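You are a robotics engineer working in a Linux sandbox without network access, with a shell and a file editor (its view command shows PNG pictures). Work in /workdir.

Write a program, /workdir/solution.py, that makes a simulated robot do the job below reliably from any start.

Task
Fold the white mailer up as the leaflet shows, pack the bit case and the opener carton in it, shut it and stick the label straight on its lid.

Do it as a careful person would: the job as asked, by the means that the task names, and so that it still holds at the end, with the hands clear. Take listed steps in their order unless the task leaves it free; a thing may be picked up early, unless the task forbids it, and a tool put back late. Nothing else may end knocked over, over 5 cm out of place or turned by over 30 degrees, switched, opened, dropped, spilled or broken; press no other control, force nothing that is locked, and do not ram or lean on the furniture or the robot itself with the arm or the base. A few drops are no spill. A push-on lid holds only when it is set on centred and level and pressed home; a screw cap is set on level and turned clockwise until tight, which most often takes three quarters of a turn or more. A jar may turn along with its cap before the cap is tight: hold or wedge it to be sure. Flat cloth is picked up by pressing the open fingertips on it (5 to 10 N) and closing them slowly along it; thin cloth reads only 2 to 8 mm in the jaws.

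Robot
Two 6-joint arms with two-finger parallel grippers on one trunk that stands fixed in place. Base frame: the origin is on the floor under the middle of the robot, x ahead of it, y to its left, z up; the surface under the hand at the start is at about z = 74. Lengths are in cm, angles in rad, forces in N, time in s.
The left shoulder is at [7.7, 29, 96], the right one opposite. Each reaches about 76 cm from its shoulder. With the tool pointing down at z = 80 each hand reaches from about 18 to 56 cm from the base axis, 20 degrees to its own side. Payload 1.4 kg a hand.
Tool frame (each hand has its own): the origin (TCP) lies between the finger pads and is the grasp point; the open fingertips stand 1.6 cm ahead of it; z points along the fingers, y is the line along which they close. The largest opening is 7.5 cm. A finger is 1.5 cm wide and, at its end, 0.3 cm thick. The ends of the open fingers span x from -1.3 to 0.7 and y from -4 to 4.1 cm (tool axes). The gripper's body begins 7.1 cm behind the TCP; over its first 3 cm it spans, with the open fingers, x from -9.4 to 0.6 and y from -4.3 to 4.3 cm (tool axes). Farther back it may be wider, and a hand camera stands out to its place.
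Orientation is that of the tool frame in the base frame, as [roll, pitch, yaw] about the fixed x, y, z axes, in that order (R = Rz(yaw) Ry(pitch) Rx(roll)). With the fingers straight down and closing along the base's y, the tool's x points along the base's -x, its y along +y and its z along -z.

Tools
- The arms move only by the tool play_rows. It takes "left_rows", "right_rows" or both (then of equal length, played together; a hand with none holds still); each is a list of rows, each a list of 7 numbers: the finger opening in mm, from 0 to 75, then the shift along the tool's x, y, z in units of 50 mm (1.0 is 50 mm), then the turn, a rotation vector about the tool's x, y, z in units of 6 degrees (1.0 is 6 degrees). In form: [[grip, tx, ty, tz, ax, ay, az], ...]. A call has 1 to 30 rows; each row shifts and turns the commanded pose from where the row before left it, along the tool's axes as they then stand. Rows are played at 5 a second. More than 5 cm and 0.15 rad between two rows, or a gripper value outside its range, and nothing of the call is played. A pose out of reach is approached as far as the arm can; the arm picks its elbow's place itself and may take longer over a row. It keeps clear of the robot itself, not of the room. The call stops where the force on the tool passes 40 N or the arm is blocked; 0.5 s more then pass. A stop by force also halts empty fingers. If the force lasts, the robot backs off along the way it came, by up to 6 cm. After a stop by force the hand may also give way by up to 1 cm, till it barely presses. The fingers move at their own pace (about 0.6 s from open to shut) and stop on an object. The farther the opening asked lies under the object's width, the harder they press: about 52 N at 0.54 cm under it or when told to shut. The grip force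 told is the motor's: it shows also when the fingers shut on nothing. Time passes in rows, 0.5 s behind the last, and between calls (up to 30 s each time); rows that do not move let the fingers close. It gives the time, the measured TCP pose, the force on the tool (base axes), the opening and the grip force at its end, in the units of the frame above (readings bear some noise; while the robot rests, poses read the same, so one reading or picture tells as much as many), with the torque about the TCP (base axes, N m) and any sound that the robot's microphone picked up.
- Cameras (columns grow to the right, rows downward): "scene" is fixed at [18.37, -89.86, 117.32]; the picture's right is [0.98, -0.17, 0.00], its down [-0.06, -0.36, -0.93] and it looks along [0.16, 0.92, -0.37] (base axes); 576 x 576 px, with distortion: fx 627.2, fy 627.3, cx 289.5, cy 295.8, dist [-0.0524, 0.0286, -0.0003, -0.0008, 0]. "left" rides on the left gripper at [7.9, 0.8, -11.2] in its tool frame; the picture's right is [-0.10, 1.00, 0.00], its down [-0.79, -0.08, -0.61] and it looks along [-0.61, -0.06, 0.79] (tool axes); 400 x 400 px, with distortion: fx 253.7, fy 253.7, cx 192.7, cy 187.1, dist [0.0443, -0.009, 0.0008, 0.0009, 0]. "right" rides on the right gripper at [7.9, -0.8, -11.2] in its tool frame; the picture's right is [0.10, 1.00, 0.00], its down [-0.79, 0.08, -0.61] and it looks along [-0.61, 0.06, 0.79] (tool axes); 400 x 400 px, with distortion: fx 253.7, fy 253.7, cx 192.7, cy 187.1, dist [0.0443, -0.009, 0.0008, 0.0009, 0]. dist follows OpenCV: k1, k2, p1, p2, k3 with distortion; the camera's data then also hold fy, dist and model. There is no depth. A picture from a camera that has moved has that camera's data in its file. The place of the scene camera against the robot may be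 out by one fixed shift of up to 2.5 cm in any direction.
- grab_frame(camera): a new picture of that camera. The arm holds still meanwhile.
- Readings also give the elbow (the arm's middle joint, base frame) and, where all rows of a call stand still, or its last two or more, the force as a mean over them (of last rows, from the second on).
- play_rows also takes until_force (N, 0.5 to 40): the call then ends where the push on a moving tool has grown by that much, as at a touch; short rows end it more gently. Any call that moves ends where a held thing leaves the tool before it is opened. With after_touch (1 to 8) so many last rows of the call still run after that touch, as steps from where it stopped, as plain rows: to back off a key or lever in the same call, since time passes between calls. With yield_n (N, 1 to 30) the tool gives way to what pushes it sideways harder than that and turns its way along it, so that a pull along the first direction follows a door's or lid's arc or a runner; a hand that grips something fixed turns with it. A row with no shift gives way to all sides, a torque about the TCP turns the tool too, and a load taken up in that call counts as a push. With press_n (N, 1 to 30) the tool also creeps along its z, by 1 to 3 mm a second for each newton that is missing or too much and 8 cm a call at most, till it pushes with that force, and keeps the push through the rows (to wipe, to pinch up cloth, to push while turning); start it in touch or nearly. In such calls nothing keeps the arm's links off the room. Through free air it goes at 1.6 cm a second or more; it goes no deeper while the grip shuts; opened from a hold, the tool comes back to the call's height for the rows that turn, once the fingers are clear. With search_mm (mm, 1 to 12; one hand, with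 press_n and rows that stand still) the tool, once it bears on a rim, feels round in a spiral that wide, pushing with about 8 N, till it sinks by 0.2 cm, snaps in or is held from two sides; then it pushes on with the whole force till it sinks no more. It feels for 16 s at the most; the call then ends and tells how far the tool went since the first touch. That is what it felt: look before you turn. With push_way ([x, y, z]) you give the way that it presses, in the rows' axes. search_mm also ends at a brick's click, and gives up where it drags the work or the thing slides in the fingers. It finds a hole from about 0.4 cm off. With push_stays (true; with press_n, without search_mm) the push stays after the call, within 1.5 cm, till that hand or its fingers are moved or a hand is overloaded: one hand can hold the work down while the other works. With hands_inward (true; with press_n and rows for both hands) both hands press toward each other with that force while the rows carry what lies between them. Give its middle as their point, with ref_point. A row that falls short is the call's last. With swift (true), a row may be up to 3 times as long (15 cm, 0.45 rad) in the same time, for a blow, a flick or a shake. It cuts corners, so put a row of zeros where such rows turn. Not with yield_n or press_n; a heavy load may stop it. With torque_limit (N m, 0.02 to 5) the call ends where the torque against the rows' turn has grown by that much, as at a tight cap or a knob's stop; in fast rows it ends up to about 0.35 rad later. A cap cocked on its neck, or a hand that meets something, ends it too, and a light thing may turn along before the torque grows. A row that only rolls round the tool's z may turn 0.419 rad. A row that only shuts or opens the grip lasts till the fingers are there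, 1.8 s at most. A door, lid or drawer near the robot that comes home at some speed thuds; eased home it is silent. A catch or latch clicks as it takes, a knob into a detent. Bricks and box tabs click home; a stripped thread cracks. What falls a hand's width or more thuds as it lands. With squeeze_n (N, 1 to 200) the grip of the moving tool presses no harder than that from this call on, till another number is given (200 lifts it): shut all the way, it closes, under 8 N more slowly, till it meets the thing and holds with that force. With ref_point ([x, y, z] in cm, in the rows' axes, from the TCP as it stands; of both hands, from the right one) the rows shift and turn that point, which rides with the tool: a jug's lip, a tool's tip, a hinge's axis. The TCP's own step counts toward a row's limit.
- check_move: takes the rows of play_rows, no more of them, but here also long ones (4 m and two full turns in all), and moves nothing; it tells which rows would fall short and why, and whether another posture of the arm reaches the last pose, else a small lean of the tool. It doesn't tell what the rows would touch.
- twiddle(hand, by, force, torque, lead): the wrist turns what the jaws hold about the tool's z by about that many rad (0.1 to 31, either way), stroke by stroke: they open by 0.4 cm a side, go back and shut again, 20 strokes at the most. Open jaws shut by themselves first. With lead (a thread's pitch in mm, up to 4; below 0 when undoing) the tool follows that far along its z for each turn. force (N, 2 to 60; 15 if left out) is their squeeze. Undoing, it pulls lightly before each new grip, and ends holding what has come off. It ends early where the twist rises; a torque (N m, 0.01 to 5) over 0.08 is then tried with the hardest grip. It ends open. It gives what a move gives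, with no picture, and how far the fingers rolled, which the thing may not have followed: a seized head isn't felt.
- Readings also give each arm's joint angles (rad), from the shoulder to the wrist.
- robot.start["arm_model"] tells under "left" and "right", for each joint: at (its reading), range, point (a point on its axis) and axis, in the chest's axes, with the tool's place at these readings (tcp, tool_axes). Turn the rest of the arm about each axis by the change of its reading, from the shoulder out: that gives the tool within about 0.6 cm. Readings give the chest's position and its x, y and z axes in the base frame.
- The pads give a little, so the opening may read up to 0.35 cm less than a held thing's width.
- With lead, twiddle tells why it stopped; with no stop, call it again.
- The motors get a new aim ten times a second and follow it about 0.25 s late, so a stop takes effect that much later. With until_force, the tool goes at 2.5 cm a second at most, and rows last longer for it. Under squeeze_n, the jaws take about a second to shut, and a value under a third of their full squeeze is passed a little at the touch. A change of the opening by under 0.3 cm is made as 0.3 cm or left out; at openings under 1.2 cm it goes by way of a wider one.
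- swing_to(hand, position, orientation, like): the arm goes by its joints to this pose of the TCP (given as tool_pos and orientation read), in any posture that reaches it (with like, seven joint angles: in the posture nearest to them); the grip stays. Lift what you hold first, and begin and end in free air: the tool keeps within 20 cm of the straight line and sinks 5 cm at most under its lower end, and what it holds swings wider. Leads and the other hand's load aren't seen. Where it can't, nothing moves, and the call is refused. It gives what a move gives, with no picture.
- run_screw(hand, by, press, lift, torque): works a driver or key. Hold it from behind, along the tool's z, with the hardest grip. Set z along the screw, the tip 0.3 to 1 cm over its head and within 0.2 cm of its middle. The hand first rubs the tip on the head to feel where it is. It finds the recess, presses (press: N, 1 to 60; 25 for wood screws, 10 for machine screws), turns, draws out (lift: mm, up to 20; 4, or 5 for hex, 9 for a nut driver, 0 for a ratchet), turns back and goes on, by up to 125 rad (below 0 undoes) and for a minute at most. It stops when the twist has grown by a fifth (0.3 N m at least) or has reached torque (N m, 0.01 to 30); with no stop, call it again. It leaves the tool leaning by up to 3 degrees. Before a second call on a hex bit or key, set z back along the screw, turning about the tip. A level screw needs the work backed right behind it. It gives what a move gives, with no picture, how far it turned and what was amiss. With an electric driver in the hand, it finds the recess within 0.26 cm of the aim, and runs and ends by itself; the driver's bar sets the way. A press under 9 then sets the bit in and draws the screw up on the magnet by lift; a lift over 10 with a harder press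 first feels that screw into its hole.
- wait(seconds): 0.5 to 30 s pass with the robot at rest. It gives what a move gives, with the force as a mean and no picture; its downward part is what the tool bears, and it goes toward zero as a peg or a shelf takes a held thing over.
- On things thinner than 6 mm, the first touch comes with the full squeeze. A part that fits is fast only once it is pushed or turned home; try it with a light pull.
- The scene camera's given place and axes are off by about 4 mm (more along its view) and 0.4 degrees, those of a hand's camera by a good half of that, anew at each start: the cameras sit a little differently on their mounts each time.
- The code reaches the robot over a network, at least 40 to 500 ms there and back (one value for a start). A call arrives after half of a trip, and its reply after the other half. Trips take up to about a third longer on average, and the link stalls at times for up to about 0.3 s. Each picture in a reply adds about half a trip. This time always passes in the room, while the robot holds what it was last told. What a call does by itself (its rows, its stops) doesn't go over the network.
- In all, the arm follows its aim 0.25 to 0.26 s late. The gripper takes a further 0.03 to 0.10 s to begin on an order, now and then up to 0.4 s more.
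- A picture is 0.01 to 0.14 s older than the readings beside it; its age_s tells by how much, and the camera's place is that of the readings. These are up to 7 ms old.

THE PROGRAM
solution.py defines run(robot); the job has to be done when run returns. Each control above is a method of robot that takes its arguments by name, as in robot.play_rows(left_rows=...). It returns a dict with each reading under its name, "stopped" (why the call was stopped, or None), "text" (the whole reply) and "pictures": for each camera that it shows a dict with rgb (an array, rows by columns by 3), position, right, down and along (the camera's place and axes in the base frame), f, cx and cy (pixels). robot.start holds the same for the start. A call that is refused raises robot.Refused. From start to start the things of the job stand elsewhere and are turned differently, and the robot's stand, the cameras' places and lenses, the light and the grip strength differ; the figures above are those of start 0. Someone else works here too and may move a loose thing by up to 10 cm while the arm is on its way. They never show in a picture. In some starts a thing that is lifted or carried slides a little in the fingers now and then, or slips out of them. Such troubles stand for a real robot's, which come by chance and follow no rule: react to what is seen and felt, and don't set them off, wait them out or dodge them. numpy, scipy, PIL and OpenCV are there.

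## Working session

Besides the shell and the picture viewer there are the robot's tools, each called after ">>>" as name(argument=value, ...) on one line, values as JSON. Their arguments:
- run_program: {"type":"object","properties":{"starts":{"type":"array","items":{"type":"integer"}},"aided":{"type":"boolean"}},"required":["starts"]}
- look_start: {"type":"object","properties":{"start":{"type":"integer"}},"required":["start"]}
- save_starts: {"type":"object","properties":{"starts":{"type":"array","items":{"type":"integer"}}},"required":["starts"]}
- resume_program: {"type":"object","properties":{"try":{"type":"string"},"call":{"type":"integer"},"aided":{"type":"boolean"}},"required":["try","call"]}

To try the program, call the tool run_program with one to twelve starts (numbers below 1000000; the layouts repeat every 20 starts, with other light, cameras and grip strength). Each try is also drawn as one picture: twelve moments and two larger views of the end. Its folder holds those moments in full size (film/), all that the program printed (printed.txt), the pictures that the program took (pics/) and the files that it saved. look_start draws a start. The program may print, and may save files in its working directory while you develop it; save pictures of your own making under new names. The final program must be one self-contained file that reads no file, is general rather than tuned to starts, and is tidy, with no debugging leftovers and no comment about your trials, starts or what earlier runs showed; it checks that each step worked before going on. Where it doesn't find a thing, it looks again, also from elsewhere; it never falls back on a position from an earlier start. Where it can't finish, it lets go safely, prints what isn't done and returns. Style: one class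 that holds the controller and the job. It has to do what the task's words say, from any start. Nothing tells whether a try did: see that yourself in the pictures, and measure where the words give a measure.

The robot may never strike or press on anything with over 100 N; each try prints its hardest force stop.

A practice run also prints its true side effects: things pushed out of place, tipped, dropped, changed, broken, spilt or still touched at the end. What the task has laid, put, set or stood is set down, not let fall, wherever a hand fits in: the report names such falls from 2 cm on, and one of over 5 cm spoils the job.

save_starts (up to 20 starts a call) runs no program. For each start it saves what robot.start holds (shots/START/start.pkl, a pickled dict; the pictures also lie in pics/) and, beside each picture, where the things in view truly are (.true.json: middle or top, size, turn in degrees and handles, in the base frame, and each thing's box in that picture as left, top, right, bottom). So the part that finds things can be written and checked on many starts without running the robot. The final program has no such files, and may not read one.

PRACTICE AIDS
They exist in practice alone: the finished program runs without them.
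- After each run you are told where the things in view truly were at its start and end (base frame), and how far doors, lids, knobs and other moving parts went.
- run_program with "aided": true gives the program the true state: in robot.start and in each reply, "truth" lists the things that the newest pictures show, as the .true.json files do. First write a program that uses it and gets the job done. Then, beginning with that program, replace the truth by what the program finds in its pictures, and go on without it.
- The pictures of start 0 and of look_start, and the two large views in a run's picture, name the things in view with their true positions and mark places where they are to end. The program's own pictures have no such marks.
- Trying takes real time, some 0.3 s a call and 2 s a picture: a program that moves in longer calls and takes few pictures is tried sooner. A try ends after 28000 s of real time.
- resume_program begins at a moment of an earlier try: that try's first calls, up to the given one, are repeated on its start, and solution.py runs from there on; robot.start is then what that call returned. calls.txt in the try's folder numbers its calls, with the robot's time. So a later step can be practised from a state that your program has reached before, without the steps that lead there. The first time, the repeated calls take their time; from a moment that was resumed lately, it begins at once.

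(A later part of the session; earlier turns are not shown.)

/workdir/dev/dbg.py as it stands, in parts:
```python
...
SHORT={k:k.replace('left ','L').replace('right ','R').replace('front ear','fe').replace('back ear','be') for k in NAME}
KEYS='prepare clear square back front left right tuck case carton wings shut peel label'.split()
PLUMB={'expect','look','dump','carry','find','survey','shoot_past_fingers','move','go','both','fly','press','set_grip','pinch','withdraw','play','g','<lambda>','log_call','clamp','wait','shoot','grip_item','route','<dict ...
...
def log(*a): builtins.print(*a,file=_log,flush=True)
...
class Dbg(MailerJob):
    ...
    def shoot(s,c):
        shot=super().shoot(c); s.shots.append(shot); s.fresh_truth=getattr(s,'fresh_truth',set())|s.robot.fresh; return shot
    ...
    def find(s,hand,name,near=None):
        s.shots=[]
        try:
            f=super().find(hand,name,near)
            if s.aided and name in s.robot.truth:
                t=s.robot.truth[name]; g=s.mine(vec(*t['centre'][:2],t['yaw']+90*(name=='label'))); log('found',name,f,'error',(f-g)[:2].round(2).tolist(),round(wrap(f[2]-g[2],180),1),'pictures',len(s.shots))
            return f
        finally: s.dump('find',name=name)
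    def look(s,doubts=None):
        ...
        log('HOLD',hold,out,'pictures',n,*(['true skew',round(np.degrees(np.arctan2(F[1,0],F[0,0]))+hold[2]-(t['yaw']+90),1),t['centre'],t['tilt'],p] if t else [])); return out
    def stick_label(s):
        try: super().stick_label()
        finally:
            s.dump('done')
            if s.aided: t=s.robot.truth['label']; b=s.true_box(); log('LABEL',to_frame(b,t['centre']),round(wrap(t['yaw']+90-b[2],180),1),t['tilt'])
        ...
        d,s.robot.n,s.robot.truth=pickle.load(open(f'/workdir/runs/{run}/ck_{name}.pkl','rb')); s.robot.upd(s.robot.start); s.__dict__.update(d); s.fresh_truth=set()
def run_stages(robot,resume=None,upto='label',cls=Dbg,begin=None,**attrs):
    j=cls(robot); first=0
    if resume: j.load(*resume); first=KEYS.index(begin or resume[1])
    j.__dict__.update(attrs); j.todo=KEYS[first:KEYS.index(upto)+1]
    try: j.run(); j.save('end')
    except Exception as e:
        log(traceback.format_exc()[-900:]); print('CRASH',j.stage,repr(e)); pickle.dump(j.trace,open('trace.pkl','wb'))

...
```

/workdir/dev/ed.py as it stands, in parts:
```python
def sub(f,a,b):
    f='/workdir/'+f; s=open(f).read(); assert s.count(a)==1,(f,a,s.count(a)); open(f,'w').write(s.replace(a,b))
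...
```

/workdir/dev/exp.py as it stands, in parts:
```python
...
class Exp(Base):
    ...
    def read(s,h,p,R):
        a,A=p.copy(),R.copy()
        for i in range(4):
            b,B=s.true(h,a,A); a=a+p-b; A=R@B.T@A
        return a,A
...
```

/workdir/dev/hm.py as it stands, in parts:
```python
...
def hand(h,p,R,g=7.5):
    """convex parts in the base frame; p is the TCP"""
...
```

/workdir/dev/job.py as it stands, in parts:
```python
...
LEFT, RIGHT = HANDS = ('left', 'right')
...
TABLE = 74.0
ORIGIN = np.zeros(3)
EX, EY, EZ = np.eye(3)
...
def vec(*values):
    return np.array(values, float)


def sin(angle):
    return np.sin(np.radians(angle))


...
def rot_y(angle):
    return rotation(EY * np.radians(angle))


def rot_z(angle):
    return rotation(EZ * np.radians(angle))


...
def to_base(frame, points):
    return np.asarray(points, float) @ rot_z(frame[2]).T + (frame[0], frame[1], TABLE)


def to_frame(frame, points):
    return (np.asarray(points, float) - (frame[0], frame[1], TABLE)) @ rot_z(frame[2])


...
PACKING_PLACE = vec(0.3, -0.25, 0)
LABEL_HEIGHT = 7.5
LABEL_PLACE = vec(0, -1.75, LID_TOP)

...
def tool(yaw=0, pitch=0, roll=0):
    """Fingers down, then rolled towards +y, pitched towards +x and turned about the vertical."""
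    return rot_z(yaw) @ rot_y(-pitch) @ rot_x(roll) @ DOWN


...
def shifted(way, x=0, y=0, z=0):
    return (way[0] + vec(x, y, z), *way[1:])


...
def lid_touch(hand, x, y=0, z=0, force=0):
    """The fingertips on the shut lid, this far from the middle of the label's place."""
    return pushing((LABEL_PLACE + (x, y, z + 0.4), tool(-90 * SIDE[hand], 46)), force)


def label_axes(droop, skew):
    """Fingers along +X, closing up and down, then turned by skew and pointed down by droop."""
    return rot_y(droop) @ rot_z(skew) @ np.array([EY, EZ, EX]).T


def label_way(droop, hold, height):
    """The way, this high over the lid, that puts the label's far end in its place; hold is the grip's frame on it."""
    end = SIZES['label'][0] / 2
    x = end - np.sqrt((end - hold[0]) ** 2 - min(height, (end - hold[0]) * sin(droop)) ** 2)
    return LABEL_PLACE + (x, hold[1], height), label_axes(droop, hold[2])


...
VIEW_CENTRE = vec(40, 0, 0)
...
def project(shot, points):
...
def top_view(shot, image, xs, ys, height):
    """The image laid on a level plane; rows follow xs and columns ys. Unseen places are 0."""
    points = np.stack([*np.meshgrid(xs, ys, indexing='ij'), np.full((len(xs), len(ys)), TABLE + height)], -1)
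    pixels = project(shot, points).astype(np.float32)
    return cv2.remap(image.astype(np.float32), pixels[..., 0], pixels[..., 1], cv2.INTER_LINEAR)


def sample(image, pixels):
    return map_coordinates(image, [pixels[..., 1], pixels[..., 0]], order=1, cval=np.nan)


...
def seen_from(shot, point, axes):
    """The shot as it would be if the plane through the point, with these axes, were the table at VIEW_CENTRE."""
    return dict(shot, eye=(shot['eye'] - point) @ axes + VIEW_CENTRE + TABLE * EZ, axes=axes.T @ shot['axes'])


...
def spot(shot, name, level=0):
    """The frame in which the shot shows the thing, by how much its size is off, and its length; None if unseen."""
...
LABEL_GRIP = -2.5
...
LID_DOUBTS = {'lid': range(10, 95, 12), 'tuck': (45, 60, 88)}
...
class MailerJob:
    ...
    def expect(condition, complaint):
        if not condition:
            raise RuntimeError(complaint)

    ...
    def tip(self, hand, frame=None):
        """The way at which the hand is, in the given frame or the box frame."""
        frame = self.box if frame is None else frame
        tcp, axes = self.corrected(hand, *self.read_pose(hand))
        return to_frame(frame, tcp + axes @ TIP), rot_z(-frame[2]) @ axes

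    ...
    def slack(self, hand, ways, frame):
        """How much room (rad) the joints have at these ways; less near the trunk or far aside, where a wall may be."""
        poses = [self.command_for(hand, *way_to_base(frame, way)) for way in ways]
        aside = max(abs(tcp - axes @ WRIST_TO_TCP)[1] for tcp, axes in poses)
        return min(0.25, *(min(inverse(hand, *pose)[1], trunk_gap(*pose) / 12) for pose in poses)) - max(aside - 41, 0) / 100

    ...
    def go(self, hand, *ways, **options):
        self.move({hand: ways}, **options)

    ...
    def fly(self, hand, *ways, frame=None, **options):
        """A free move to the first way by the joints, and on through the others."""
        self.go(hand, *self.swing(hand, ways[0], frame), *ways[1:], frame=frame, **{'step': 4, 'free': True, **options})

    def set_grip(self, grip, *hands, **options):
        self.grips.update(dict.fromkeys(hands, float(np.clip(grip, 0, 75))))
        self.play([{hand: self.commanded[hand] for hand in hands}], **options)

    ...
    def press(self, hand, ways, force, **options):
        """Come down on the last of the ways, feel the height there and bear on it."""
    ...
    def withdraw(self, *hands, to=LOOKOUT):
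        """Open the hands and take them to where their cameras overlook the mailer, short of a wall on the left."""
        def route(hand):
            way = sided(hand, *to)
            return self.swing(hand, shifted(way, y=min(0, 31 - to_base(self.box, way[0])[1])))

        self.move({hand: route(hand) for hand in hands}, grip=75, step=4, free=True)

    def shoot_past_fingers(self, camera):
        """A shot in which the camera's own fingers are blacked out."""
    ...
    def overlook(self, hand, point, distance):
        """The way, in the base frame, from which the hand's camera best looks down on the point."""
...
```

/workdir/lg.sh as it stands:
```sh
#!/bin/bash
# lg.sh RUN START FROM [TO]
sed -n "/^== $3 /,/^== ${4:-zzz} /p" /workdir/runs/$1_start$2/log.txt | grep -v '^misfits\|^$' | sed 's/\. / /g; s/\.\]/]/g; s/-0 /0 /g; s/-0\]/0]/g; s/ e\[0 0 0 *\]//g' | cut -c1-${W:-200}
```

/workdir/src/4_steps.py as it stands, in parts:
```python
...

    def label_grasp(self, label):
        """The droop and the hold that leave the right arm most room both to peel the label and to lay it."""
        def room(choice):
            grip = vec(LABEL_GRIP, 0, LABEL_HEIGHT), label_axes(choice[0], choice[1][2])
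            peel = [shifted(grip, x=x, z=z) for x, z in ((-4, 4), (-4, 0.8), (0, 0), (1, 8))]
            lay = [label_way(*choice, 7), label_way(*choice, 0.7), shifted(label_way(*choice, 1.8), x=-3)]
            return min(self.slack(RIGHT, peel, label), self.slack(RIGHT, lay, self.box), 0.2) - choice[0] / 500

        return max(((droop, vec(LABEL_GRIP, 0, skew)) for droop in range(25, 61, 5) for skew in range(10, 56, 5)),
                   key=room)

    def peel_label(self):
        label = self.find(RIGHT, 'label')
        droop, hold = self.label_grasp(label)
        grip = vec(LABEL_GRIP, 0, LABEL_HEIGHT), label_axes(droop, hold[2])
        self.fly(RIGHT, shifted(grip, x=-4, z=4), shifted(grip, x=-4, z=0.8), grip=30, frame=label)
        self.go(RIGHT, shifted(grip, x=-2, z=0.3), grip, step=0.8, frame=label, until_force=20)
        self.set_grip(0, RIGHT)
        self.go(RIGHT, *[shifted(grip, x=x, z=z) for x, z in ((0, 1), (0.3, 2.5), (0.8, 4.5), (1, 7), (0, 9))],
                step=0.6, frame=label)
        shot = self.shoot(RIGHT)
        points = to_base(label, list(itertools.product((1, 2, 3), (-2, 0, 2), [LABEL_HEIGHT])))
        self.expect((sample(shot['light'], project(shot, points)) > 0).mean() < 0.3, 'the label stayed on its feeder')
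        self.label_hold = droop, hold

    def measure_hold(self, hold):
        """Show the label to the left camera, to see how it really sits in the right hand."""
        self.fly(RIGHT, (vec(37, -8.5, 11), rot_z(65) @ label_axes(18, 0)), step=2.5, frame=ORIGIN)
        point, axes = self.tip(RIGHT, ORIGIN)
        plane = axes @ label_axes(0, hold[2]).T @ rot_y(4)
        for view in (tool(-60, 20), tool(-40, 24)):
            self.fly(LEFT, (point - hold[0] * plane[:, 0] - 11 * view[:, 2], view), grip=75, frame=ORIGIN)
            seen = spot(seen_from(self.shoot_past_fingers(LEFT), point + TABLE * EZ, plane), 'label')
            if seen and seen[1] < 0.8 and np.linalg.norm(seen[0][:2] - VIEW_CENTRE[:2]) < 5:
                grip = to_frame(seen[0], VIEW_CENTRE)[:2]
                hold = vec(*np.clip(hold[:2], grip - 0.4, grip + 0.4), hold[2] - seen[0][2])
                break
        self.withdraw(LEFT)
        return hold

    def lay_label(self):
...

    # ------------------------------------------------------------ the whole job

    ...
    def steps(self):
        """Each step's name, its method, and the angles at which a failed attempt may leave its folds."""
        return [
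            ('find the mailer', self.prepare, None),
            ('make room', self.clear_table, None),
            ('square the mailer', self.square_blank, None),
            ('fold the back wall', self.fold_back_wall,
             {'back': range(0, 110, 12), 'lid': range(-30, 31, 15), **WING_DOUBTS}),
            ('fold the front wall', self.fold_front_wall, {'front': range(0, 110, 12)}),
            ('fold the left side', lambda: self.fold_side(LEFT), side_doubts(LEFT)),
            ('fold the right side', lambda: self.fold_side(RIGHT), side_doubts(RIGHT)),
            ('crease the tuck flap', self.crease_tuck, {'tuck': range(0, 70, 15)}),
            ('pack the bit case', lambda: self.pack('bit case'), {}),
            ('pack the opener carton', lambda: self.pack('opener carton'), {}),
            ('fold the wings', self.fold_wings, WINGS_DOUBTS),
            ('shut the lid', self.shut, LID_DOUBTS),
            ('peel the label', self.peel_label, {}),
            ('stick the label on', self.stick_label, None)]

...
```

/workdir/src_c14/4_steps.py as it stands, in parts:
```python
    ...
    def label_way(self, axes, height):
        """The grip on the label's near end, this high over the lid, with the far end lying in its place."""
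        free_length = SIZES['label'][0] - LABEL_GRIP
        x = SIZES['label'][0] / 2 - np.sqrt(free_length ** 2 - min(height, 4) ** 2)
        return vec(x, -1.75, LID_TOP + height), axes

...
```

```bash
cd /workdir && W=230 ./lg.sh 128 82 left right | head -60; sed -n '/def fold_ears/,/def hold_by_front/p' src/4_steps.py
```

```text
== left call 198
199 [316] hold_by_front:1592 R[-5.1 -4.4 3.6] e[0.2 0.1 0.3] F[1 -1 3] o0.26 
200 [318] hold_by_front:1594 R[-4 -4.2 3.4] e[1.3 0.3 0 ] F[1 1 17] o0.26 | front 88 box[1.3 0.7 1.5]
201 [320] fold_side:1571 L[-0.8 20.9 15 ] e[0.2 -0.1 0 ] F[4 0 -1] o7.46 
204 LOOK fold_side:1572 [41.3 4.1 10.1] front87 back89 w0.01 315/343 ERR [0.1 0.2 0.7] 
205 [326] fold_ears:1476 L[10.6 11.9 2 ] e[-0.2 0.3 -0.2] F[4 0 -2] o0.0 | box[-0.2 -0.2 -0.7]
206 [329] fold_ears:1478 L[3.4 5.8 2.3] e[-0.2 -0.1 0 ] F[-3 1 3] o0.0 | back 81 Lbe 150
207 [334] fold_ears:1479 
208 [337] fold_ears:1480 L[3 15.4 5.6] e[0.1 0 0.1] F[1 0 -3] o0.0 | Lbe 87
209 [342] fold_ears:1482 L[-10.2 10.2 2 ] e[-0.3 -0.1 -0.1] F[-2 2 3] o0.0 
210 [347] fold_ears:1484 L[-2.7 6.2 2.1] e[0.7 0.3 0 ] F[-2 0 2] o0.0 | Lfe 136
211 [352] fold_ears:1485 
212 [355] fold_ears:1486 L[-2.6 15.4 6 ] e[0 0 -0.1] F[0 -1 -3] o0.0 | Lfe 78
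213 [356] fold_side:1575 L[-0.9 21.1 15.1] e[0.1 0.1 0.1] F[0 0 -2] o7.46 
216 LOOK fold_side:1576 [41.3 4 9.9] back82 w0.02 314/343 ERR [0.1 0.1 0.4] Lfe+7
217 [362] raise_flap:1498 L[-0.8 24.9 1.3] e[0.2 0.1 0.3] F[0 1 1] o0.0 
218 [364] raise_flap:1501 R[-7.2 -4.3 6.2] e[-0.3 0.2 -0.3] F[1 0 -3] o0.26 | front 62 Rfe -31 box[-0.3 -0.4 -1.5]t3
219 [366] raise_flap:1502 L[-0.8 20.9 0.6] e[0.2 0.3 -0.3] F[-1 1 1] o0.0 | Louter 2 box[-0.3 -0.8 -2 ]t4
220 [369] raise_flap:1503 R[-6.7 -4.5 3.4] F[0 -2 -1] o0.26 | front 64 Ltop 3 Linner 3 Rfe -15 box[ 0.3 -0.4 -1.5] !! stopped in row 4 (right hand): the force on the tool changed by as much as was asked; the commanded pose now lie
!!!! FAIL fold the left side a move was stopped (stopped in row 4 (right hand): the force on the tool changed by as much as was asked; the commanded pose now lies on the row's line, as far along as the tool got) ['fold_side:1579',
222 [370] back_out:1045 L[-0.4 21.4 0.2] F[0 2 1] o0.0 
223 [373] back_out:1050 L[-0.4 26.4 14.8] e[0.1 -0.2 -0.2] F[0 0 -2] o0.0 | Linner 1 box[ 0.2 -0.1 -0.8]
224 [374] back_out:1045 R[-6.7 -4.2 3.4] e[0 0.1 0.1] F[-1 -1 0] o0.26 | Rfe -19 box[ 0.2  0  -0.4]t1
225 [375] back_out:1047 R[-6.8 -4.2 3.4] e[-0.1 0.1 0 ] F[0 0 1] o2.76 | front 73 Rfe -25
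226 [377] back_out:1050 R[-9.4 -8.2 14.9] e[-0.1 0.2 -0.1] F[0 -1 -3] o2.76 | front 76 Ltop 1 box[0  -0.1 -0.4]
227 [380] review:1922 L[-1.2 21.1 15.1] e[-0.2 0.1 0.1] F[4 0 1] o7.49 R[-0.9 -21 15 ] e[0.1 0 0 ] F[-6 0 -1] o7.46 
230 LOOK review:1923 [41.3 3.9 9.9] front76 Rfe-27 w0.01 364/411 ERR [0 0 0.5] Lfe+6
231 [384] take_front_wall:1455 R[-7.7 -4.6 8.2] e[-0.3 -0.1 -0.1] F[5 1 -1] o7.46 | box[0   0  -0.4]
232 [385] take_front_wall:1456 R[-7.8 -4.5 8.2] e[-0.3 0 -0.1] F[3 1 0] o3.46 
233 [387] take_front_wall:1457 R[-6.3 -4.5 3.3] e[-0.2 0 0.1] F[-2 0 2] o3.46 
234 [388] take_front_wall:1458 R[-6.2 -4.4 3.5] e[0 0.1 0.2] F[0 1 1] o0.23 
235 [390] take_front_wall:1459 R[-5.2 -4.4 3.4] e[0.1 0.1 0 ] F[-3 -2 10] o0.23 | front 92 Rfe -28
236 [391] hold_by_front:1592 R[-5.1 -4.4 3.6] e[0.2 0.1 0.3] F[-3 -1 1] o0.23 
237 [392] hold_by_front:1594 R[-4.8 -4.6 3.3] e[0.5 -0.1 0 ] F[0 0 18] o0.23 | box[0.3 0.1 0.4]
238 [394] fold_side:1571 L[-0.9 21 15.1] e[0.1 0 0.1] F[4 0 0] o7.49 
241 LOOK fold_side:1572 [40.3 3.1 8.5] front88 w0.03 318/361 ERR [0.1 0 0.1] Lfe+6
242 [400] raise_flap:1498 L[-1 24.8 1.1] e[0 0 0.1] F[-2 -2 2] o0.0 | box[-0.1  0.1 -0.1]
243 [402] raise_flap:1501 R[-7.1 -4.5 6.4] e[-0.2 0 0 ] F[1 1 -3] o0.23 | front 62 box[-0.4 -0.3 -0.6]t2
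244 [404] raise_flap:1502 L[-1 20.7 0.9] e[0 0.1 0 ] F[-3 -1 2] o0.0 | box[-0.3 -0.3 -0.6]t2
245 [406] raise_flap:1503 R[-6.8 -4.3 3.4] e[0 0.2 0.3] F[-7 -4 11] o0.23 | front 64 Louter 7 Ltop 5 Linner 4 Rfe -22 box[ 0  -0.1 -0.8]t1
246 [408] raise_flap:1504 R[-5.3 -4.5 3.3] e[0.1 0 0 ] F[-3 -3 15] o0.23 | front 90 Rfe -28
247 [409] raise_flap:1506 L[-0.8 20.6 1.5] e[0.2 0.4 -0.5] F[3 4 -1] o0.0 | Ltop 7 Linner 6
250 LOOK raise_flap:1508 [40.3 2.8 8.1] front91 w0.02 242/270 ERR [-0.1 -0.2 0.4] Lfe+6
251 [414] raise_flap:1510 L[-0.9 15.8 2 ] e[0.1 0.1 -0.1] F[4 4 -4] o0.0 | Louter 17 Ltop 19 Linner 17
252 [415] roll_flap:1516 L[-0.9 13.1 3.8] e[0.1 0.2 -0.4] F[3 3 -2] o0.0 | Lfe 85 Louter 46 Ltop 7 Linner 7
253 [417] roll_flap:1518 L[-1.1 12 4.8] e[-0.1 0.2 -0.6] F[3 2 -4] o2.0 | Lfe 88 Louter 71 box[ 0.2  0  -0.8]t1
254 [418] roll_flap:1518 L[-1 10.8 6.2] e[0 0 -0.3] F[0 3 0] o3.77 | Lbe 89 Louter 88
255 [419] roll_flap:1518 L[-1 9.9 6.9] e[0 0.1 -0.4] F[0 3 2] o5.56 | Lfe 90 Louter 90 Ltop 14 Linner 12
256 [421] roll_flap:1519 L[-0.7 6.9 6 ] e[0.3 -0.1 0.3] F[0 2 3] o5.98 | Ltop 67 Linner 23
257 [422] roll_flap:1524 L[-0.7 6.6 5.3] e[0.3 -0.3 0.3] F[-3 4 3] o5.98 | Ltop 71 Linner 31
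258 [424] roll_flap:1524 L[-0.6 6.8 4.3] e[0.4 -0.4 0.4] F[-2 4 3] o5.07 | Ltop 72 Linner 48
259 [425] roll_flap:1524 L[-0.5 7 3.5] e[0.5 -0.5 0.3] F[0 1 3] o4.63 | back 82 Ltop 77 Linner 56
260 [427] roll_flap:1524 L[-0.7 7.6 2.8] e[0.3 -0.3 0.2] F[-1 1 2] o3.82 | Ltop 79 Linner 71
261 [428] roll_flap:1524 L[-0.6 8 2.6] e[0.4 -0.3 0.2] F[2 -3 0] o3.04 | Ltop 82 Linner 76
262 [430] roll_flap:1525 L[-0.7 8.7 2.7] e[0.3 0.1 0.3] F[-2 7 4] o0.99 | Ltop 68 Linner 112
263 [431] roll_flap:1526 L[-0.5 8.9 2.7] e[0.5 -0.1 0.3] F[0 -3 4] o0.83 | Ltop 62 Linner 118
264 [433] seat_tabs:1542 L[-0.6 8.8 2.5] e[0.4 -0.3 0.1] F[1 -1 0] o1.35 | Ltop 66 Linner 109
265 [435] seat_tabs:1543 L[2.6 8.8 2.3] e[-0.4 -0.2 -0.1] F[-2 1 1] o1.3 | Ltop 68
266 [436] guide_wall:1532 L[2.6 8.8 2.3] e[-0.4 -0.2 -0.1] F[-3 1 1] o1.3 
267 [438] guide_wall:1533 L[3.1 8.8 1.6] e[0.1 -0.2 0.2] F[0 0 3] o1.3 | Ltop 70 Linner 106
    def fold_ears(self, hand):
        """Overbend the two ears on this hand's side, so that they stay turned in."""
        def back(angle, turned=None):
            turned = angle if turned is None else turned
            axes = sided(hand, ORIGIN, np.interp(turned, [-50, 30, 100], [0, 12, 35]),
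                         np.interp(turned, [-50, 100], [5, -8]), -58)[1]
            return ear_point(hand, 'back', angle, 83), axes

        def front(angle, turned=None):
            roll = np.interp(angle if turned is None else turned, [110, 150], [0, -15])
            return ear_point(hand, 'front', angle, 90), sided(hand, ORIGIN, -75, 50, roll)[1]

        side = SIDE[hand]
        self.fly(hand, *[sided(hand, point, 0, 5, -58) for point in ((9, 20, 9), (11, 15, 2.4), (10.8, 11.6, 2.2))],
                 grip=0, step=2.5)
        self.go(hand, *[back(angle) for angle in np.linspace(-30, 158, 11)], step=1.2)
        self.wait(4)
        self.go(hand, *[back(angle, 100) for angle in (130, 105, 80, 60)], shifted(back(60, 100), y=4 * side, z=3),
                step=1.5, free=True)
        self.go(hand, sided(hand, (-3, 20, 11), -30, 30, -25), shifted(front(-58), -2, 4 * side, 3),
                shifted(front(-58), x=-1), free=True)
        self.go(hand, *[front(angle) for angle in np.linspace(-40, 158, 11)], step=1.2)
        self.wait(4)
        self.go(hand, *[front(angle, 0) for angle in (130, 105, 80, 60)], shifted(front(60), y=4 * side, z=4),
                step=1.5, free=True)
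        self.folds.update({f'{hand} front ear': 85, f'{hand} back ear': 87})

    def raise_flap(self, hand):
        """The other hand lifts the box for a moment, so that a finger gets under the long side flap."""
        holder, flap = OTHER[hand], [f'{hand} {name}' for name in ('outer', 'top', 'inner')]
        if holder == RIGHT:
            up = front_pinch(80, 6), front_pinch(62), shifted(front_pinch(62), z=3.5)
            down = front_pinch(64), front_pinch(90, 15)
        else:
            up, down = (side_pinch(LEFT), side_pinch(LEFT, 6.5)), (side_pinch(LEFT), side_pinch(LEFT, force=15))
        self.fly(hand, flap_push(hand, 24, 9, -30), flap_push(hand, 25, 3, -40), flap_push(hand, 24.8, 1, -42),
                 grip=0, step=2.5)
        creased = sum(self.folds[name] for name in flap) > 45
        self.go(holder, *up)
        self.go(hand, flap_push(hand, 15 if creased else 20.6, 0.9, -50), step=1)
        self.go(holder, down[0], step=1, until_force=20)
        self.go(holder, down[1], step=1)
        if not creased:
            self.go(hand, flap_push(hand, 20.2, 2, -50), step=1.2)
            self.folds.update(dict.fromkeys(flap, 6))
            self.look()
            self.expect(sum(self.folds[name] for name in flap) > 7, 'the finger did not get under the side flap')
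            self.go(hand, *[flap_push(hand, *place) for place in (
                (19.9, 3.6, -50), (18.2, 2.3, -52), (16.2, 1.1, -54), (15.7, 2.1, -54, 5))], step=0.8)
        self.expect(self.holds(holder, most=1.3), 'the mailer slipped from the fingers')

    def roll_flap(self, hand):
        """One finger stands the flap's outer wall up while the other rolls the rest over the ears and down inside."""
        self.go(hand, flap_push(hand, 14.6, 2.9, -54, 12), flap_push(hand, 12.9, 4.2, -55, 20), step=0.8)
        for place in ((12.4, 4.6, -55, 24, 20), (11.9, 4.9, -55, 27, 38), (11.4, 5.1, -55, 30, 56)):
            self.go(hand, flap_push(hand, *place), grip=place[-1], step=0.7)
        self.go(hand, *[flap_push(hand, y, z, roll, 33, 60) for y, z, roll in (
            (10.7, 5.1, -45), (10.1, 4.9, -33), (9.8, 4.5, -23))], grip=60, step=0.7)
        for inner, outer in (((4, 5.8), (9.8, 4.3)), ((4.6, 4.2), (9.7, 3.7)), ((5.2, 3.2), (9.8, 3.3)),
                             ((6, 2.4), (9.8, 2.8)), ((6.8, 2.3), (9.8, 2.6))):
            way, grip = astride(hand, inner, outer)
            self.go(hand, way, grip=grip, step=0.5)
        self.go(hand, side_pinch(hand, 2.4, y=8.6, roll=5), grip=0)
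        self.go(hand, side_pinch(hand, 2.4), step=0.15)
        self.expect(self.holds(hand, 0.7, 1.3), f'the {hand} side flap did not roll over')

    def guide_wall(self, hand):
        """Close the fingers to just the double wall's thickness, which puts its tabs over their slots."""
        for grip in (9.5, 9.5, 9.2, 9.8, 9.5):
            self.set_grip(13, hand)
            self.go(hand, palm_press(hand, 1.4), step=0.3)
            self.set_grip(grip, hand)
            if self.opening(hand) < 0.975 and self.reading[f'{hand}_finger_force'] < 12:
                return

    def seat_tabs(self, hand):
        """Guide the double wall between the fingers and press on its top till both its tabs click into the floor."""
        offset = 0.8 * (self.tip(hand)[0][1] - self.aim(hand)[0][1])
        self.box[:2] = to_base(self.box, offset * EY)[:2]
        self.set_grip(13, hand)
        self.go(hand, blend(side_pinch(hand, 3.4), palm_press(hand, 2.6), 0.5), palm_press(hand, 2.4), step=0.7)
        for _ in range(4):
            if self.clicks >= 2:
                break
            self.guide_wall(hand)
            with contextlib.suppress(RuntimeError):
                for step in range(2, 16):
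                    self.go(hand, palm_press(hand, 1.4 - 0.08 * step, 2.2 * step), step=0.15)
                    if self.clicks >= 2 or np.linalg.norm(self.reading[f'{hand}_contact_force']) > 33:
                        break
            self.go(hand, palm_press(hand, 1.6))
        self.set_grip(13, hand)
        self.set_grip(35, hand)
        self.go(hand, side_pinch(hand, 10.5), free=True)
        if self.clicks >= 2:
            self.note_side(hand, *LOCKED_SIDE)

    def note_side(self, hand, *angles):
        names = (f'{hand} {name}' for name in ('outer', 'top', 'inner', 'front ear', 'back ear'))
        self.folds.update(zip(names, angles), front=89, back=85)

    def side_locked(self, hand):
        return min(self.folds[f'{hand} outer'], self.folds[f'{hand} inner']) > 80

    def fold_side(self, hand):
        ears = {f'{hand} {wall} ear': (-40, 0, 45, 85) for wall in ('front', 'back')}
        if not self.side_locked(hand):
            (self.hold_by_front if hand == LEFT else self.hold_by_side)()
            self.withdraw(hand)
            self.look()
            if min(self.folds[ear] for ear in ears) < 65:
                self.fold_ears(hand)
                self.withdraw(hand)
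                self.look(ears)
                self.expect(min(self.folds[ear] for ear in ears) > 55, f'the {hand} ears spring back')
            self.clicks = 0
            self.raise_flap(hand)
            self.note_side(hand, 50, 38, 70, 85, 85)
            self.roll_flap(hand)
            self.seat_tabs(hand)
            self.withdraw(hand)
            self.look(side_doubts(hand))
        self.expect(self.side_locked(hand), f'the {hand} side wall does not lock')
        self.note_side(hand, *LOCKED_SIDE)

    def hold_by_front(self):
```

```bash
cd /workdir/dev && cat ed.py && python3 - <<'E'
from ed import *
sub(S,"""        self.go(holder, down[0], step=1, until_force=20)
""","""        with contextlib.suppress(RuntimeError):
            self.go(holder, down[0], step=1, until_force=20)
        self.expect(self.tip(holder)[0][2] < down[0][0][2] + 1, 'the mailer does not come down on the table')
""")
sub(G,"""LABEL_HEIGHT = 7.5
""","""LABEL_HEIGHT, LABEL_SLANT = 7.5, 27    # how high the label lies on its feeder, and how steeply it is laid down
""")
sub(G,"""def label_way(droop, hold, height):""","""def label_way(hold, height):""")
sub(G,"""(end - hold[0]) * sin(droop)) ** 2)
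    return LABEL_PLACE + (x, hold[1], height), label_axes(droop, hold[2])""","""(end - hold[0]) * sin(LABEL_SLANT)) ** 2)
    return LABEL_PLACE + (x, hold[1], height), label_axes(LABEL_SLANT, hold[2])""")
s=open(S).read(); a=s.index('    def label_grasp'); b=s.index('    # ------------------------------------------------------------ the whole job')
s=s[:a]+'''    def label_grasp(self, label):
        """The droop and the hold that leave the right arm most room both to peel the label and to lay it."""
        def room(choice):
            droop, hold = choice
            grip = vec(LABEL_GRIP, 0, LABEL_HEIGHT), label_axes(droop, hold[2])
            peel = [shifted(grip, x=x, z=z) for x, z in ((-4, 4), (-4, 0.8), (0, 0), (1, 8))]
            lay = [label_way(hold, 7), label_way(hold, 0.7), shifted(label_way(hold, 1.8), x=-3)]
            return min(self.slack(RIGHT, peel, label), self.slack(RIGHT, lay, self.box), 0.2) - droop / 500

        return max(((droop, vec(LABEL_GRIP, 0, skew)) for droop in range(25, 61, 5) for skew in range(10, 36, 5)),
                   key=room)

    def peel_label(self):
        label = self.find(RIGHT, 'label')
        droop, hold = self.label_grasp(label)
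        grip = vec(LABEL_GRIP, 0, LABEL_HEIGHT), label_axes(droop, hold[2])
        self.fly(RIGHT, shifted(grip, x=-4, z=4), shifted(grip, x=-4, z=0.8), grip=30, frame=label)
        self.go(RIGHT, shifted(grip, x=-2, z=0.3), grip, step=0.8, frame=label, until_force=20)
        self.set_grip(0, RIGHT)
        self.go(RIGHT, *[shifted(grip, x=x, z=z) for x, z in ((0, 1), (0.3, 2.5), (0.8, 4.5), (1, 7), (0, 9))],
                step=0.6, frame=label)
        shot = self.shoot(RIGHT)
        points = to_base(label, list(itertools.product((1, 2, 3), (-2, 0, 2), [LABEL_HEIGHT])))
        self.expect((sample(shot['light'], project(shot, points)) > 0).mean() < 0.3, 'the label stayed on its feeder')
        self.label_hold = hold

    def hold_up_label(self):
        self.fly(RIGHT, (vec(37, -8.5, 11), rot_z(65) @ label_axes(18, 0)), grip=0, step=2.5, frame=ORIGIN)

    def measure_hold(self, hold):
        """Show the label to the left camera, to see how it really sits in the right hand."""
        self.hold_up_label()
        point, axes = self.tip(RIGHT, ORIGIN)
        plane = axes @ label_axes(0, hold[2]).T @ rot_y(4)
        for view in (tool(-60, 20), tool(-40, 24)):
            self.fly(LEFT, (point - hold[0] * plane[:, 0] - 11 * view[:, 2], view), grip=75, frame=ORIGIN)
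            seen = spot(seen_from(self.shoot_past_fingers(LEFT), point + TABLE * EZ, plane), 'label')
            if seen and seen[1] < 0.8 and np.linalg.norm(seen[0][:2] - VIEW_CENTRE[:2]) < 5:
                grip = to_frame(seen[0], VIEW_CENTRE)[:2]
                hold = vec(*np.clip(hold[:2], grip - 0.4, grip + 0.4), hold[2] - seen[0][2])
                break
        self.withdraw(LEFT)
        return hold

    def label_on_lid(self):
        """Whether the left camera sees print at the label's place."""
        centre = to_base(self.box, LABEL_PLACE)
        self.fly(LEFT, self.overlook(LEFT, centre - TABLE * EZ, 12), grip=75, frame=ORIGIN)
        shot = seen_from(self.shoot(LEFT), centre, rot_z(self.box[2]))
        light = top_view(shot, shot['light'], VIEW_CENTRE[0] + np.arange(-4, 4, 0.1), np.arange(-3, 3, 0.1), 0)
        return (light < cv2.blur(light, (15, 15)) - 0.1).mean() > 0.04

    def lay_label(self):
        """Lay the label down from its far end, hold that end down with the left hand and let go.

        The right fingers then shut again, so that they still have the label if it clings to them.
        """
        hold = self.measure_hold(self.label_hold)
        self.look()
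        self.fly(RIGHT, label_way(hold, 8), step=2.5)
        self.go(RIGHT, *[label_way(hold, height) for height in np.linspace(3.5, 0.7, 5)], step=0.5)
        self.fly(LEFT, lid_touch(LEFT, 2.2, 9, 5), lid_touch(LEFT, 2.2, z=2), grip=0)
        self.go(LEFT, lid_touch(LEFT, 2.2), lid_touch(LEFT, 2.2, force=6), step=0.6)
        release = label_way(hold, 1.2)
        self.go(RIGHT, release, grip=12)
        self.go(RIGHT, shifted(release, x=-3, z=0.6), step=0.5, free=True)
        self.go(RIGHT, shifted(release, x=-3, z=4), free=True)
        self.hold_up_label()
        self.go(LEFT, lid_touch(LEFT, 2.2), lid_touch(LEFT, 2.2, z=4), free=True)
        self.expect(self.label_on_lid(), 'the label is not seen on the lid')

    def rub_label(self):
        """Rub the label flat while the right hand holds the box."""
        self.withdraw(*HANDS)
        self.look(LID_DOUBTS)
        self.press(RIGHT, [lid_touch(RIGHT, 0, -6, 4), lid_touch(RIGHT, 0, -5.4)], 13, grip=0)
        self.fly(LEFT, lid_touch(LEFT, 3.2, 9, 5), lid_touch(LEFT, 3.2, z=2), grip=0)
        for y in (0, 1.8, -1.8):
            self.go(LEFT, *[lid_touch(LEFT, x, y, z, force) for x, z, force in (
                (3.2, 0.8, 0), (3.2, 0, 0), (3.2, 0, 4), (-3.6, 0, 4), (-3.6, 0, 0), (-3.6, 0.8, 0))], step=1)
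        self.go(LEFT, lid_touch(LEFT, -3, z=3), lid_touch(LEFT, 0, 12, 8), free=True)
        self.go(RIGHT, lid_touch(RIGHT, 0, -5.4), lid_touch(RIGHT, 0, -6, 4), free=True)
        self.withdraw(*HANDS)
        self.look(LID_DOUBTS)
        self.expect(self.folds['lid'] > 82, 'the lid has come open')
        self.expect(self.label_on_lid(), 'the label is not seen on the lid')
        self.withdraw(LEFT)

'''+s[b:]
open(S,'w').write(s)
sub(S,"""            ('stick the label on', self.stick_label, None)]""","""            ('lay the label on the lid', self.lay_label, None),
            ('rub the label down', self.rub_label, None)]""")
s=open('dbg.py').read()
s=s.replace("shut peel label'.split()","shut peel label rub'.split()").replace("upto='label'","upto='rub'")
s=s.replace("""    def stick_label(s):
        try: super().stick_label()
""","""    def label_grasp(s,label):
        out=super().label_grasp(label); log('GRASP',out); return out
    def label_on_lid(s):
        try: return super().label_on_lid()
""")
open('dbg.py','w').write(s)
E
cd /workdir && ./build.sh && sed -n '/def hold_by_front/,/def label_grasp/p' src/4_steps.py; cat sum.sh
```

```text
def sub(f,a,b):
    f='/workdir/'+f; s=open(f).read(); assert s.count(a)==1,(f,a,s.count(a)); open(f,'w').write(s.replace(a,b))
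def between(f,a,b,new):
    f='/workdir/'+f; s=open(f).read(); assert s.count(a)==1,(f,a,s.count(a)); i=s.index(a); j=s.index(b,i+1); open(f,'w').write(s[:i]+new+s[j:])
G,V,C,S='src/1_geometry.py','src/2_vision.py','src/3_control.py','src/4_steps.py'
    def hold_by_front(self):
        """The right hand, pinching the front wall, puts the box in its first place and holds it down."""
        if not self.holds(RIGHT):
            self.take_front_wall()
        self.go(RIGHT, front_pinch(92, 1))
        self.box = FIRST_PLACE + (1, 0, 0)
        self.go(RIGHT, front_pinch(92, 1), front_pinch(92, 15), step=1)

    def hold_by_side(self, target=SECOND_PLACE):
        """The left hand, pinching the side wall, takes the box to the target frame and holds it down."""
        if not self.holds(LEFT, 0.6, 1.3):
            self.fly(LEFT, side_pinch(LEFT, 11), side_pinch(LEFT, 8), grip=35)
            self.go(LEFT, side_pinch(LEFT))
            self.pinch(LEFT, 'the side wall', 0.6, 1.3)
        if self.holds(RIGHT):
            self.go(RIGHT, front_pinch(90), grip=30)
            self.go(RIGHT, front_pinch(90, radius=9), (vec(-8, -16, 14), tool(45, 20)), free=True)
        elif target[1] < self.box[1]:
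            self.fly(RIGHT, sided(RIGHT, *PARKED), frame=target)
        self.go(LEFT, side_pinch(LEFT, 3.6))
        self.box = target.copy()
        self.go(LEFT, side_pinch(LEFT, 3.6), side_pinch(LEFT), side_pinch(LEFT, force=12), step=2)
        self.expect(self.holds(LEFT, 0.6, 1.3), 'the side wall slipped from the fingers')

    # ------------------------------------------------------------ tuck flap, packing, wings, shutting

    def crease_tuck(self):
        self.withdraw(RIGHT, to=PARKED)
        self.hold_by_side(TUCK_PLACE)
        self.withdraw(RIGHT)
        self.look()
        back, lid = self.lid_angles()
        self.fly(RIGHT, tuck_pinch(back, lid, 32, 4, -16), tuck_pinch(back, lid, 32, y=-11), grip=75, step=2.5)
        self.go(RIGHT, tuck_pinch(back, lid, 32), step=1.5)
        self.pinch(RIGHT, 'the tuck flap')
        self.go(RIGHT, *[tuck_pinch(back, lid + (47 - lid) * part, 32 + 78 * part) for part in np.linspace(0.1, 1, 10)])
        self.wait(3)
        self.go(RIGHT, *[tuck_pinch(back, 47 + (lid - 47) * part, 110 - 48 * part) for part in np.linspace(0.2, 1, 5)])
        self.set_grip(30, RIGHT)
        self.go(RIGHT, tuck_pinch(back, lid, 62, 5, -12), free=True)
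        self.folds['tuck'] = 58
        self.withdraw(RIGHT)
        self.look({'tuck': (0, 20, 40, 60)})
        self.expect(self.folds['tuck'] > 45, 'the tuck flap springs back')

    def stand_box(self):
        """Leave the box standing in its last place, with both hands free to look at it."""
        self.withdraw(*[hand for hand in HANDS if not self.holds(hand, most=1.3)])
        if not self.holds(LEFT, most=1.3):
            self.look()
        if self.holds(LEFT, most=1.3) or (np.abs(self.box - LAST_PLACE) > (2.5, 3.5, 10)).any():
            self.hold_by_side(LAST_PLACE)
            self.go(LEFT, side_pinch(LEFT))
            self.set_grip(35, LEFT)
            self.go(LEFT, side_pinch(LEFT, 11), free=True)
            self.withdraw(*HANDS)
            self.look()

    def packing_place(self):
        return vec(*to_base(self.box, PACKING_PLACE)[:2], self.box[2] - 90)

    def pack(self, name):
        self.stand_box()
        self.withdraw(RIGHT, to=PARKED)
        if np.linalg.norm(self.items[name][:2] - self.box[:2]) > 7:
            axes, place = self.pick(name, self.packing_place())
            beside = to_frame(place, to_base(self.box, (-2, 20.5, 3.7))), axes
            self.carry([*self.swing(LEFT, beside, place), shifted(beside, z=6), (9.7 * EZ, axes)], place)
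            self.set_down(place, LEVELS[name])
        else:
            self.fly(LEFT, (12 * EZ, tool(-90, 0)), grip=75)
        seen = spot(self.shoot(LEFT), name, LEVELS[name])
        self.go(LEFT, shifted(self.aim(LEFT), x=-1, y=18), step=4, free=True)
        if not seen or np.linalg.norm(seen[0][:2] - self.box[:2]) > 5:
            self.items[name] = vec(*to_base(self.box, 20 * EY)[:2], 0)
            self.expect(False, f'the {name} is not in the box')

    def centre_carton(self):
        """Take the packed carton by its sides and shift it to the middle, where the lid's wings pass its ends."""
        name, place, axes = 'opener carton', self.packing_place(), tool(0, 22)

        def way(share, z):
            return vec(-share * self.carton_offset, 0, LEVELS[name] + z), axes

        approach = [(to_frame(place, to_base(self.box, point)), axes) for point in ((-4, 14, 13), (-3, 0, 12))]
        self.withdraw(RIGHT, to=PARKED)
        self.fly(LEFT, *approach, way(0, 6), grip=66, frame=place)
        seen = spot(self.shoot(LEFT), name, LEVELS[name])
        self.expect(seen and abs(wrap(seen[0][2] - place[2], 180)) < 20, f'the {name} does not lie along the box')
        carton = vec(*to_base(place, to_frame(place, (*seen[0][:2], TABLE)) * EY)[:2], place[2])
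        carton[2] += wrap(seen[0][2] - place[2], 180)
        self.go(LEFT, way(0.5, 6), way(0.5, 0.7), step=0.5, frame=carton, until_force=15)
        self.grip_item(name)
        self.go(LEFT, way(0.4, 1.5), way(-0.5, 1.5), way(-0.5, 0.6), step=0.5, frame=place)
        self.set_grip(10 * self.opening(LEFT) + 10, LEFT, squeeze_n=200)
        self.go(LEFT, way(-0.5, 6), *approach[::-1], free=True, frame=place)
        self.withdraw(*HANDS)
        self.look()

    def crease_wings(self):
        """Pinch both wings and twist each in turn, while the other hand steadies the lid."""
        back, lid = self.lid_angles()

        def wing(hand, angle, **offsets):
            return wing_pinch(hand, back, lid, angle, **offsets)

        self.both(lambda hand: self.swing(hand, wing(hand, 28, aside=3.5, along=11)) + [wing(hand, 28, aside=2)],
                  grip=75)
        self.both(lambda hand: [wing(hand, 28), wing(hand, 35)], step=1.2)
        self.set_grip(0, LEFT, RIGHT)
        self.expect(self.holds(LEFT) and self.holds(RIGHT), 'a hand missed its wing')
        self.move({LEFT: [wing(LEFT, angle) for angle in np.linspace(45, 120, 9)], RIGHT: [wing(RIGHT, 40)]})
        self.wait(3)
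        self.move({LEFT: [wing(LEFT, angle) for angle in np.linspace(110, 45, 8)],
                   RIGHT: [wing(RIGHT, angle) for angle in np.linspace(40, 120, 9)]})
        self.wait(3)
        self.move({LEFT: [wing(LEFT, angle) for angle in np.linspace(50, 65, 6)],
                   RIGHT: [wing(RIGHT, angle) for angle in np.linspace(110, 65, 6)]})
        self.set_grip(30, LEFT, RIGHT)
        self.both(lambda hand: [wing(hand, 65, depth=8), wing(hand, 50, depth=10)], free=True)
        self.folds.update({'left wing': 62, 'right wing': 62})

    def swing_lid(self, angle, rest, pull=0):
        """Clamp both wings against the lid, so that they stay square, and bend the lid; it springs back to rest.

        Opening the lid pushes the box away, which a pull towards the robot makes up for.
        """
        back, lid = np.minimum(self.lid_angles(), 137)

        def clamp(places, grip=None, **options):
            ways = {hand: [wing_clamp(hand, back, *place, grip) for place in places] for hand in HANDS}
            self.both(lambda hand: [way for way, _ in ways[hand]], grip=ways[LEFT][-1][1], **options)

        clamp([(lid, 11.5, 3.5)], 55)
        clamp([(lid, 8.5, 3.5), (lid, 6.1, 3.3)], 55, step=1)
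        for y, over in ((5.6, 2.8), (5, 2), (4.6, 1.3)):
            clamp([(lid, y, over)], step=0.5)
        for part in np.linspace(lid, angle, 13)[1:].reshape(3, 4):
            self.box[0] -= pull / 3
            clamp([(between, 4.6, 1.3) for between in part])
        self.wait(4)
        clamp([(angle + (rest - angle) * part, y, over)
               for part, y, over in ((0.2, 5.8, 2.8), (0.55, 8, 3.2), (0.7, 10, 3.2))], 40, step=1.2)
        self.both(lambda hand: [shifted(self.aim(hand), y=SIDE[hand], z=5)], free=True)
        self.folds.update({'back': 87, 'lid': rest - 87, 'left wing': 95, 'right wing': 95})
        self.withdraw(*HANDS)
        self.look(WINGS_DOUBTS)

    def fold_wings(self):
        """Turn the wings in and leave the lid leaning forwards; if it leans that way already, open it first."""
        if self.folds['lid'] > 0:
            self.swing_lid(52, 70, self.box[0] + 2 - LAST_PLACE[0])
        elif self.folds['lid'] < -15:
            self.stand_box()
        if abs(self.carton_offset) > 0.8:
            self.centre_carton()
        if min(self.folds[f'{hand} wing'] for hand in HANDS) < 45:
            self.crease_wings()
            self.look()
        self.swing_lid(135, 105)
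        self.expect(min(self.folds[f'{hand} wing'] for hand in HANDS) > 83, 'the wings spring back')
        self.expect(abs(self.carton_offset) < 1.1, 'the opener carton has slid under a wing')

    def lower_lid(self):
        """Lower the lid with the left hand while the right steers the tuck flap in behind the front wall."""
        back, lid, tuck = 88, self.lid_angles()[1], self.folds['tuck']
        start = tuck_push(back, lid, tuck, 1.2)
        self.move({LEFT: self.swing(LEFT, (vec(10, 12, 14), tool(-90, 45))) + [lid_push(back, lid, off=2.5)],
                   RIGHT: self.swing(RIGHT, shifted(start, y=-14, z=1)) + [shifted(start, y=-4, z=2)]},
                  grip=0, free=True)
        self.go(RIGHT, shifted(start, z=0.7), *[tuck_push(back, angle, tuck + 0.35 * (angle - lid), 1.2)
                                                for angle in np.linspace(lid, 126, 5)], step=1)
        self.go(LEFT, lid_push(back, 122, off=2), lid_push(back, 122), lid_push(back, 128), step=0.8)
        self.move({LEFT: [lid_push(back, angle) for angle in (132, 136, 140)],
                   RIGHT: [tuck_push(back, angle, tuck + 8, 1.2) for angle in (130, 132, 134)]}, step=0.8)
        self.move({LEFT: [lid_push(back, 140)],
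                   RIGHT: [tuck_push(back, 136, tuck - 12, 2.5), tuck_push(back, 139, tuck - 10),
                           *[tuck_push(back, 139, angle) for angle in np.linspace(tuck, 118, 6)]]}, step=0.7, free=True)
        for angle, bend, radius in ((142, 120, 3.8), (147, 120, 3.6), (152, 118, 3.3), (156, 114, 2.9), (159, 109, 2.5)):
            self.move({LEFT: [lid_push(back, angle + 1.5)], RIGHT: [tuck_push(back, angle, bend, radius)]},
                      step=0.5, free=True)
        self.go(RIGHT, shifted(self.aim(RIGHT), x=-2, z=0.6), (vec(-8, -8, 12), self.aim(RIGHT)[1]), step=1)

    def shut(self):
        """Lower the lid, press it home and feel that it is down. A lid that has sprung out is creased anew."""
        if 30 < self.folds['lid'] < 59:
            self.fold_wings()
        if self.folds['lid'] < 59:
            self.lower_lid()
        else:
            self.fly(LEFT, (vec(2, 12, 15), tool(-90, 45)), lid_push(88, 135), lid_push(88, 150), grip=0)
        self.go(LEFT, *[lid_push(88, angle) for angle in (167, 174, 180)], lid_push(88, 180, 15), step=0.5)
        self.wait(6)
        down = self.tip(LEFT)[0][2] < LID_TOP + 0.95
        self.go(LEFT, *[lid_push(88, angle) for angle in (180, 170, 160, 130)], step=0.7)
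        self.folds.update({'back': 89, 'lid': 92, 'tuck': 88, 'left wing': 90, 'right wing': 90})
        self.withdraw(*HANDS)
        self.look(LID_DOUBTS)
        self.expect(down and self.folds['lid'] > 82, 'the lid does not shut')

    # ------------------------------------------------------------ the label

    def label_grasp(self, label):
#!/bin/bash
# sum.sh RUN : stages, failures and label result for every start of a run
for d in /workdir/runs/$1_start*; do echo "## ${d##*/}: $(grep '^==' $d/log.txt | awk '{printf "%s:%s ",$2,$4}')"; grep -h '^!!!!\|^LABEL\|^HOLD\|leant\|thud\|Traceback' $d/log.txt | cut -c1-${W:-190} | head -${N:-12}; doneTraceback (most recent call last):
  File "<stdin>", line 14, in <module>
FileNotFoundError: [Errno 2] No such file or directory: 'src/4_steps.py'
```

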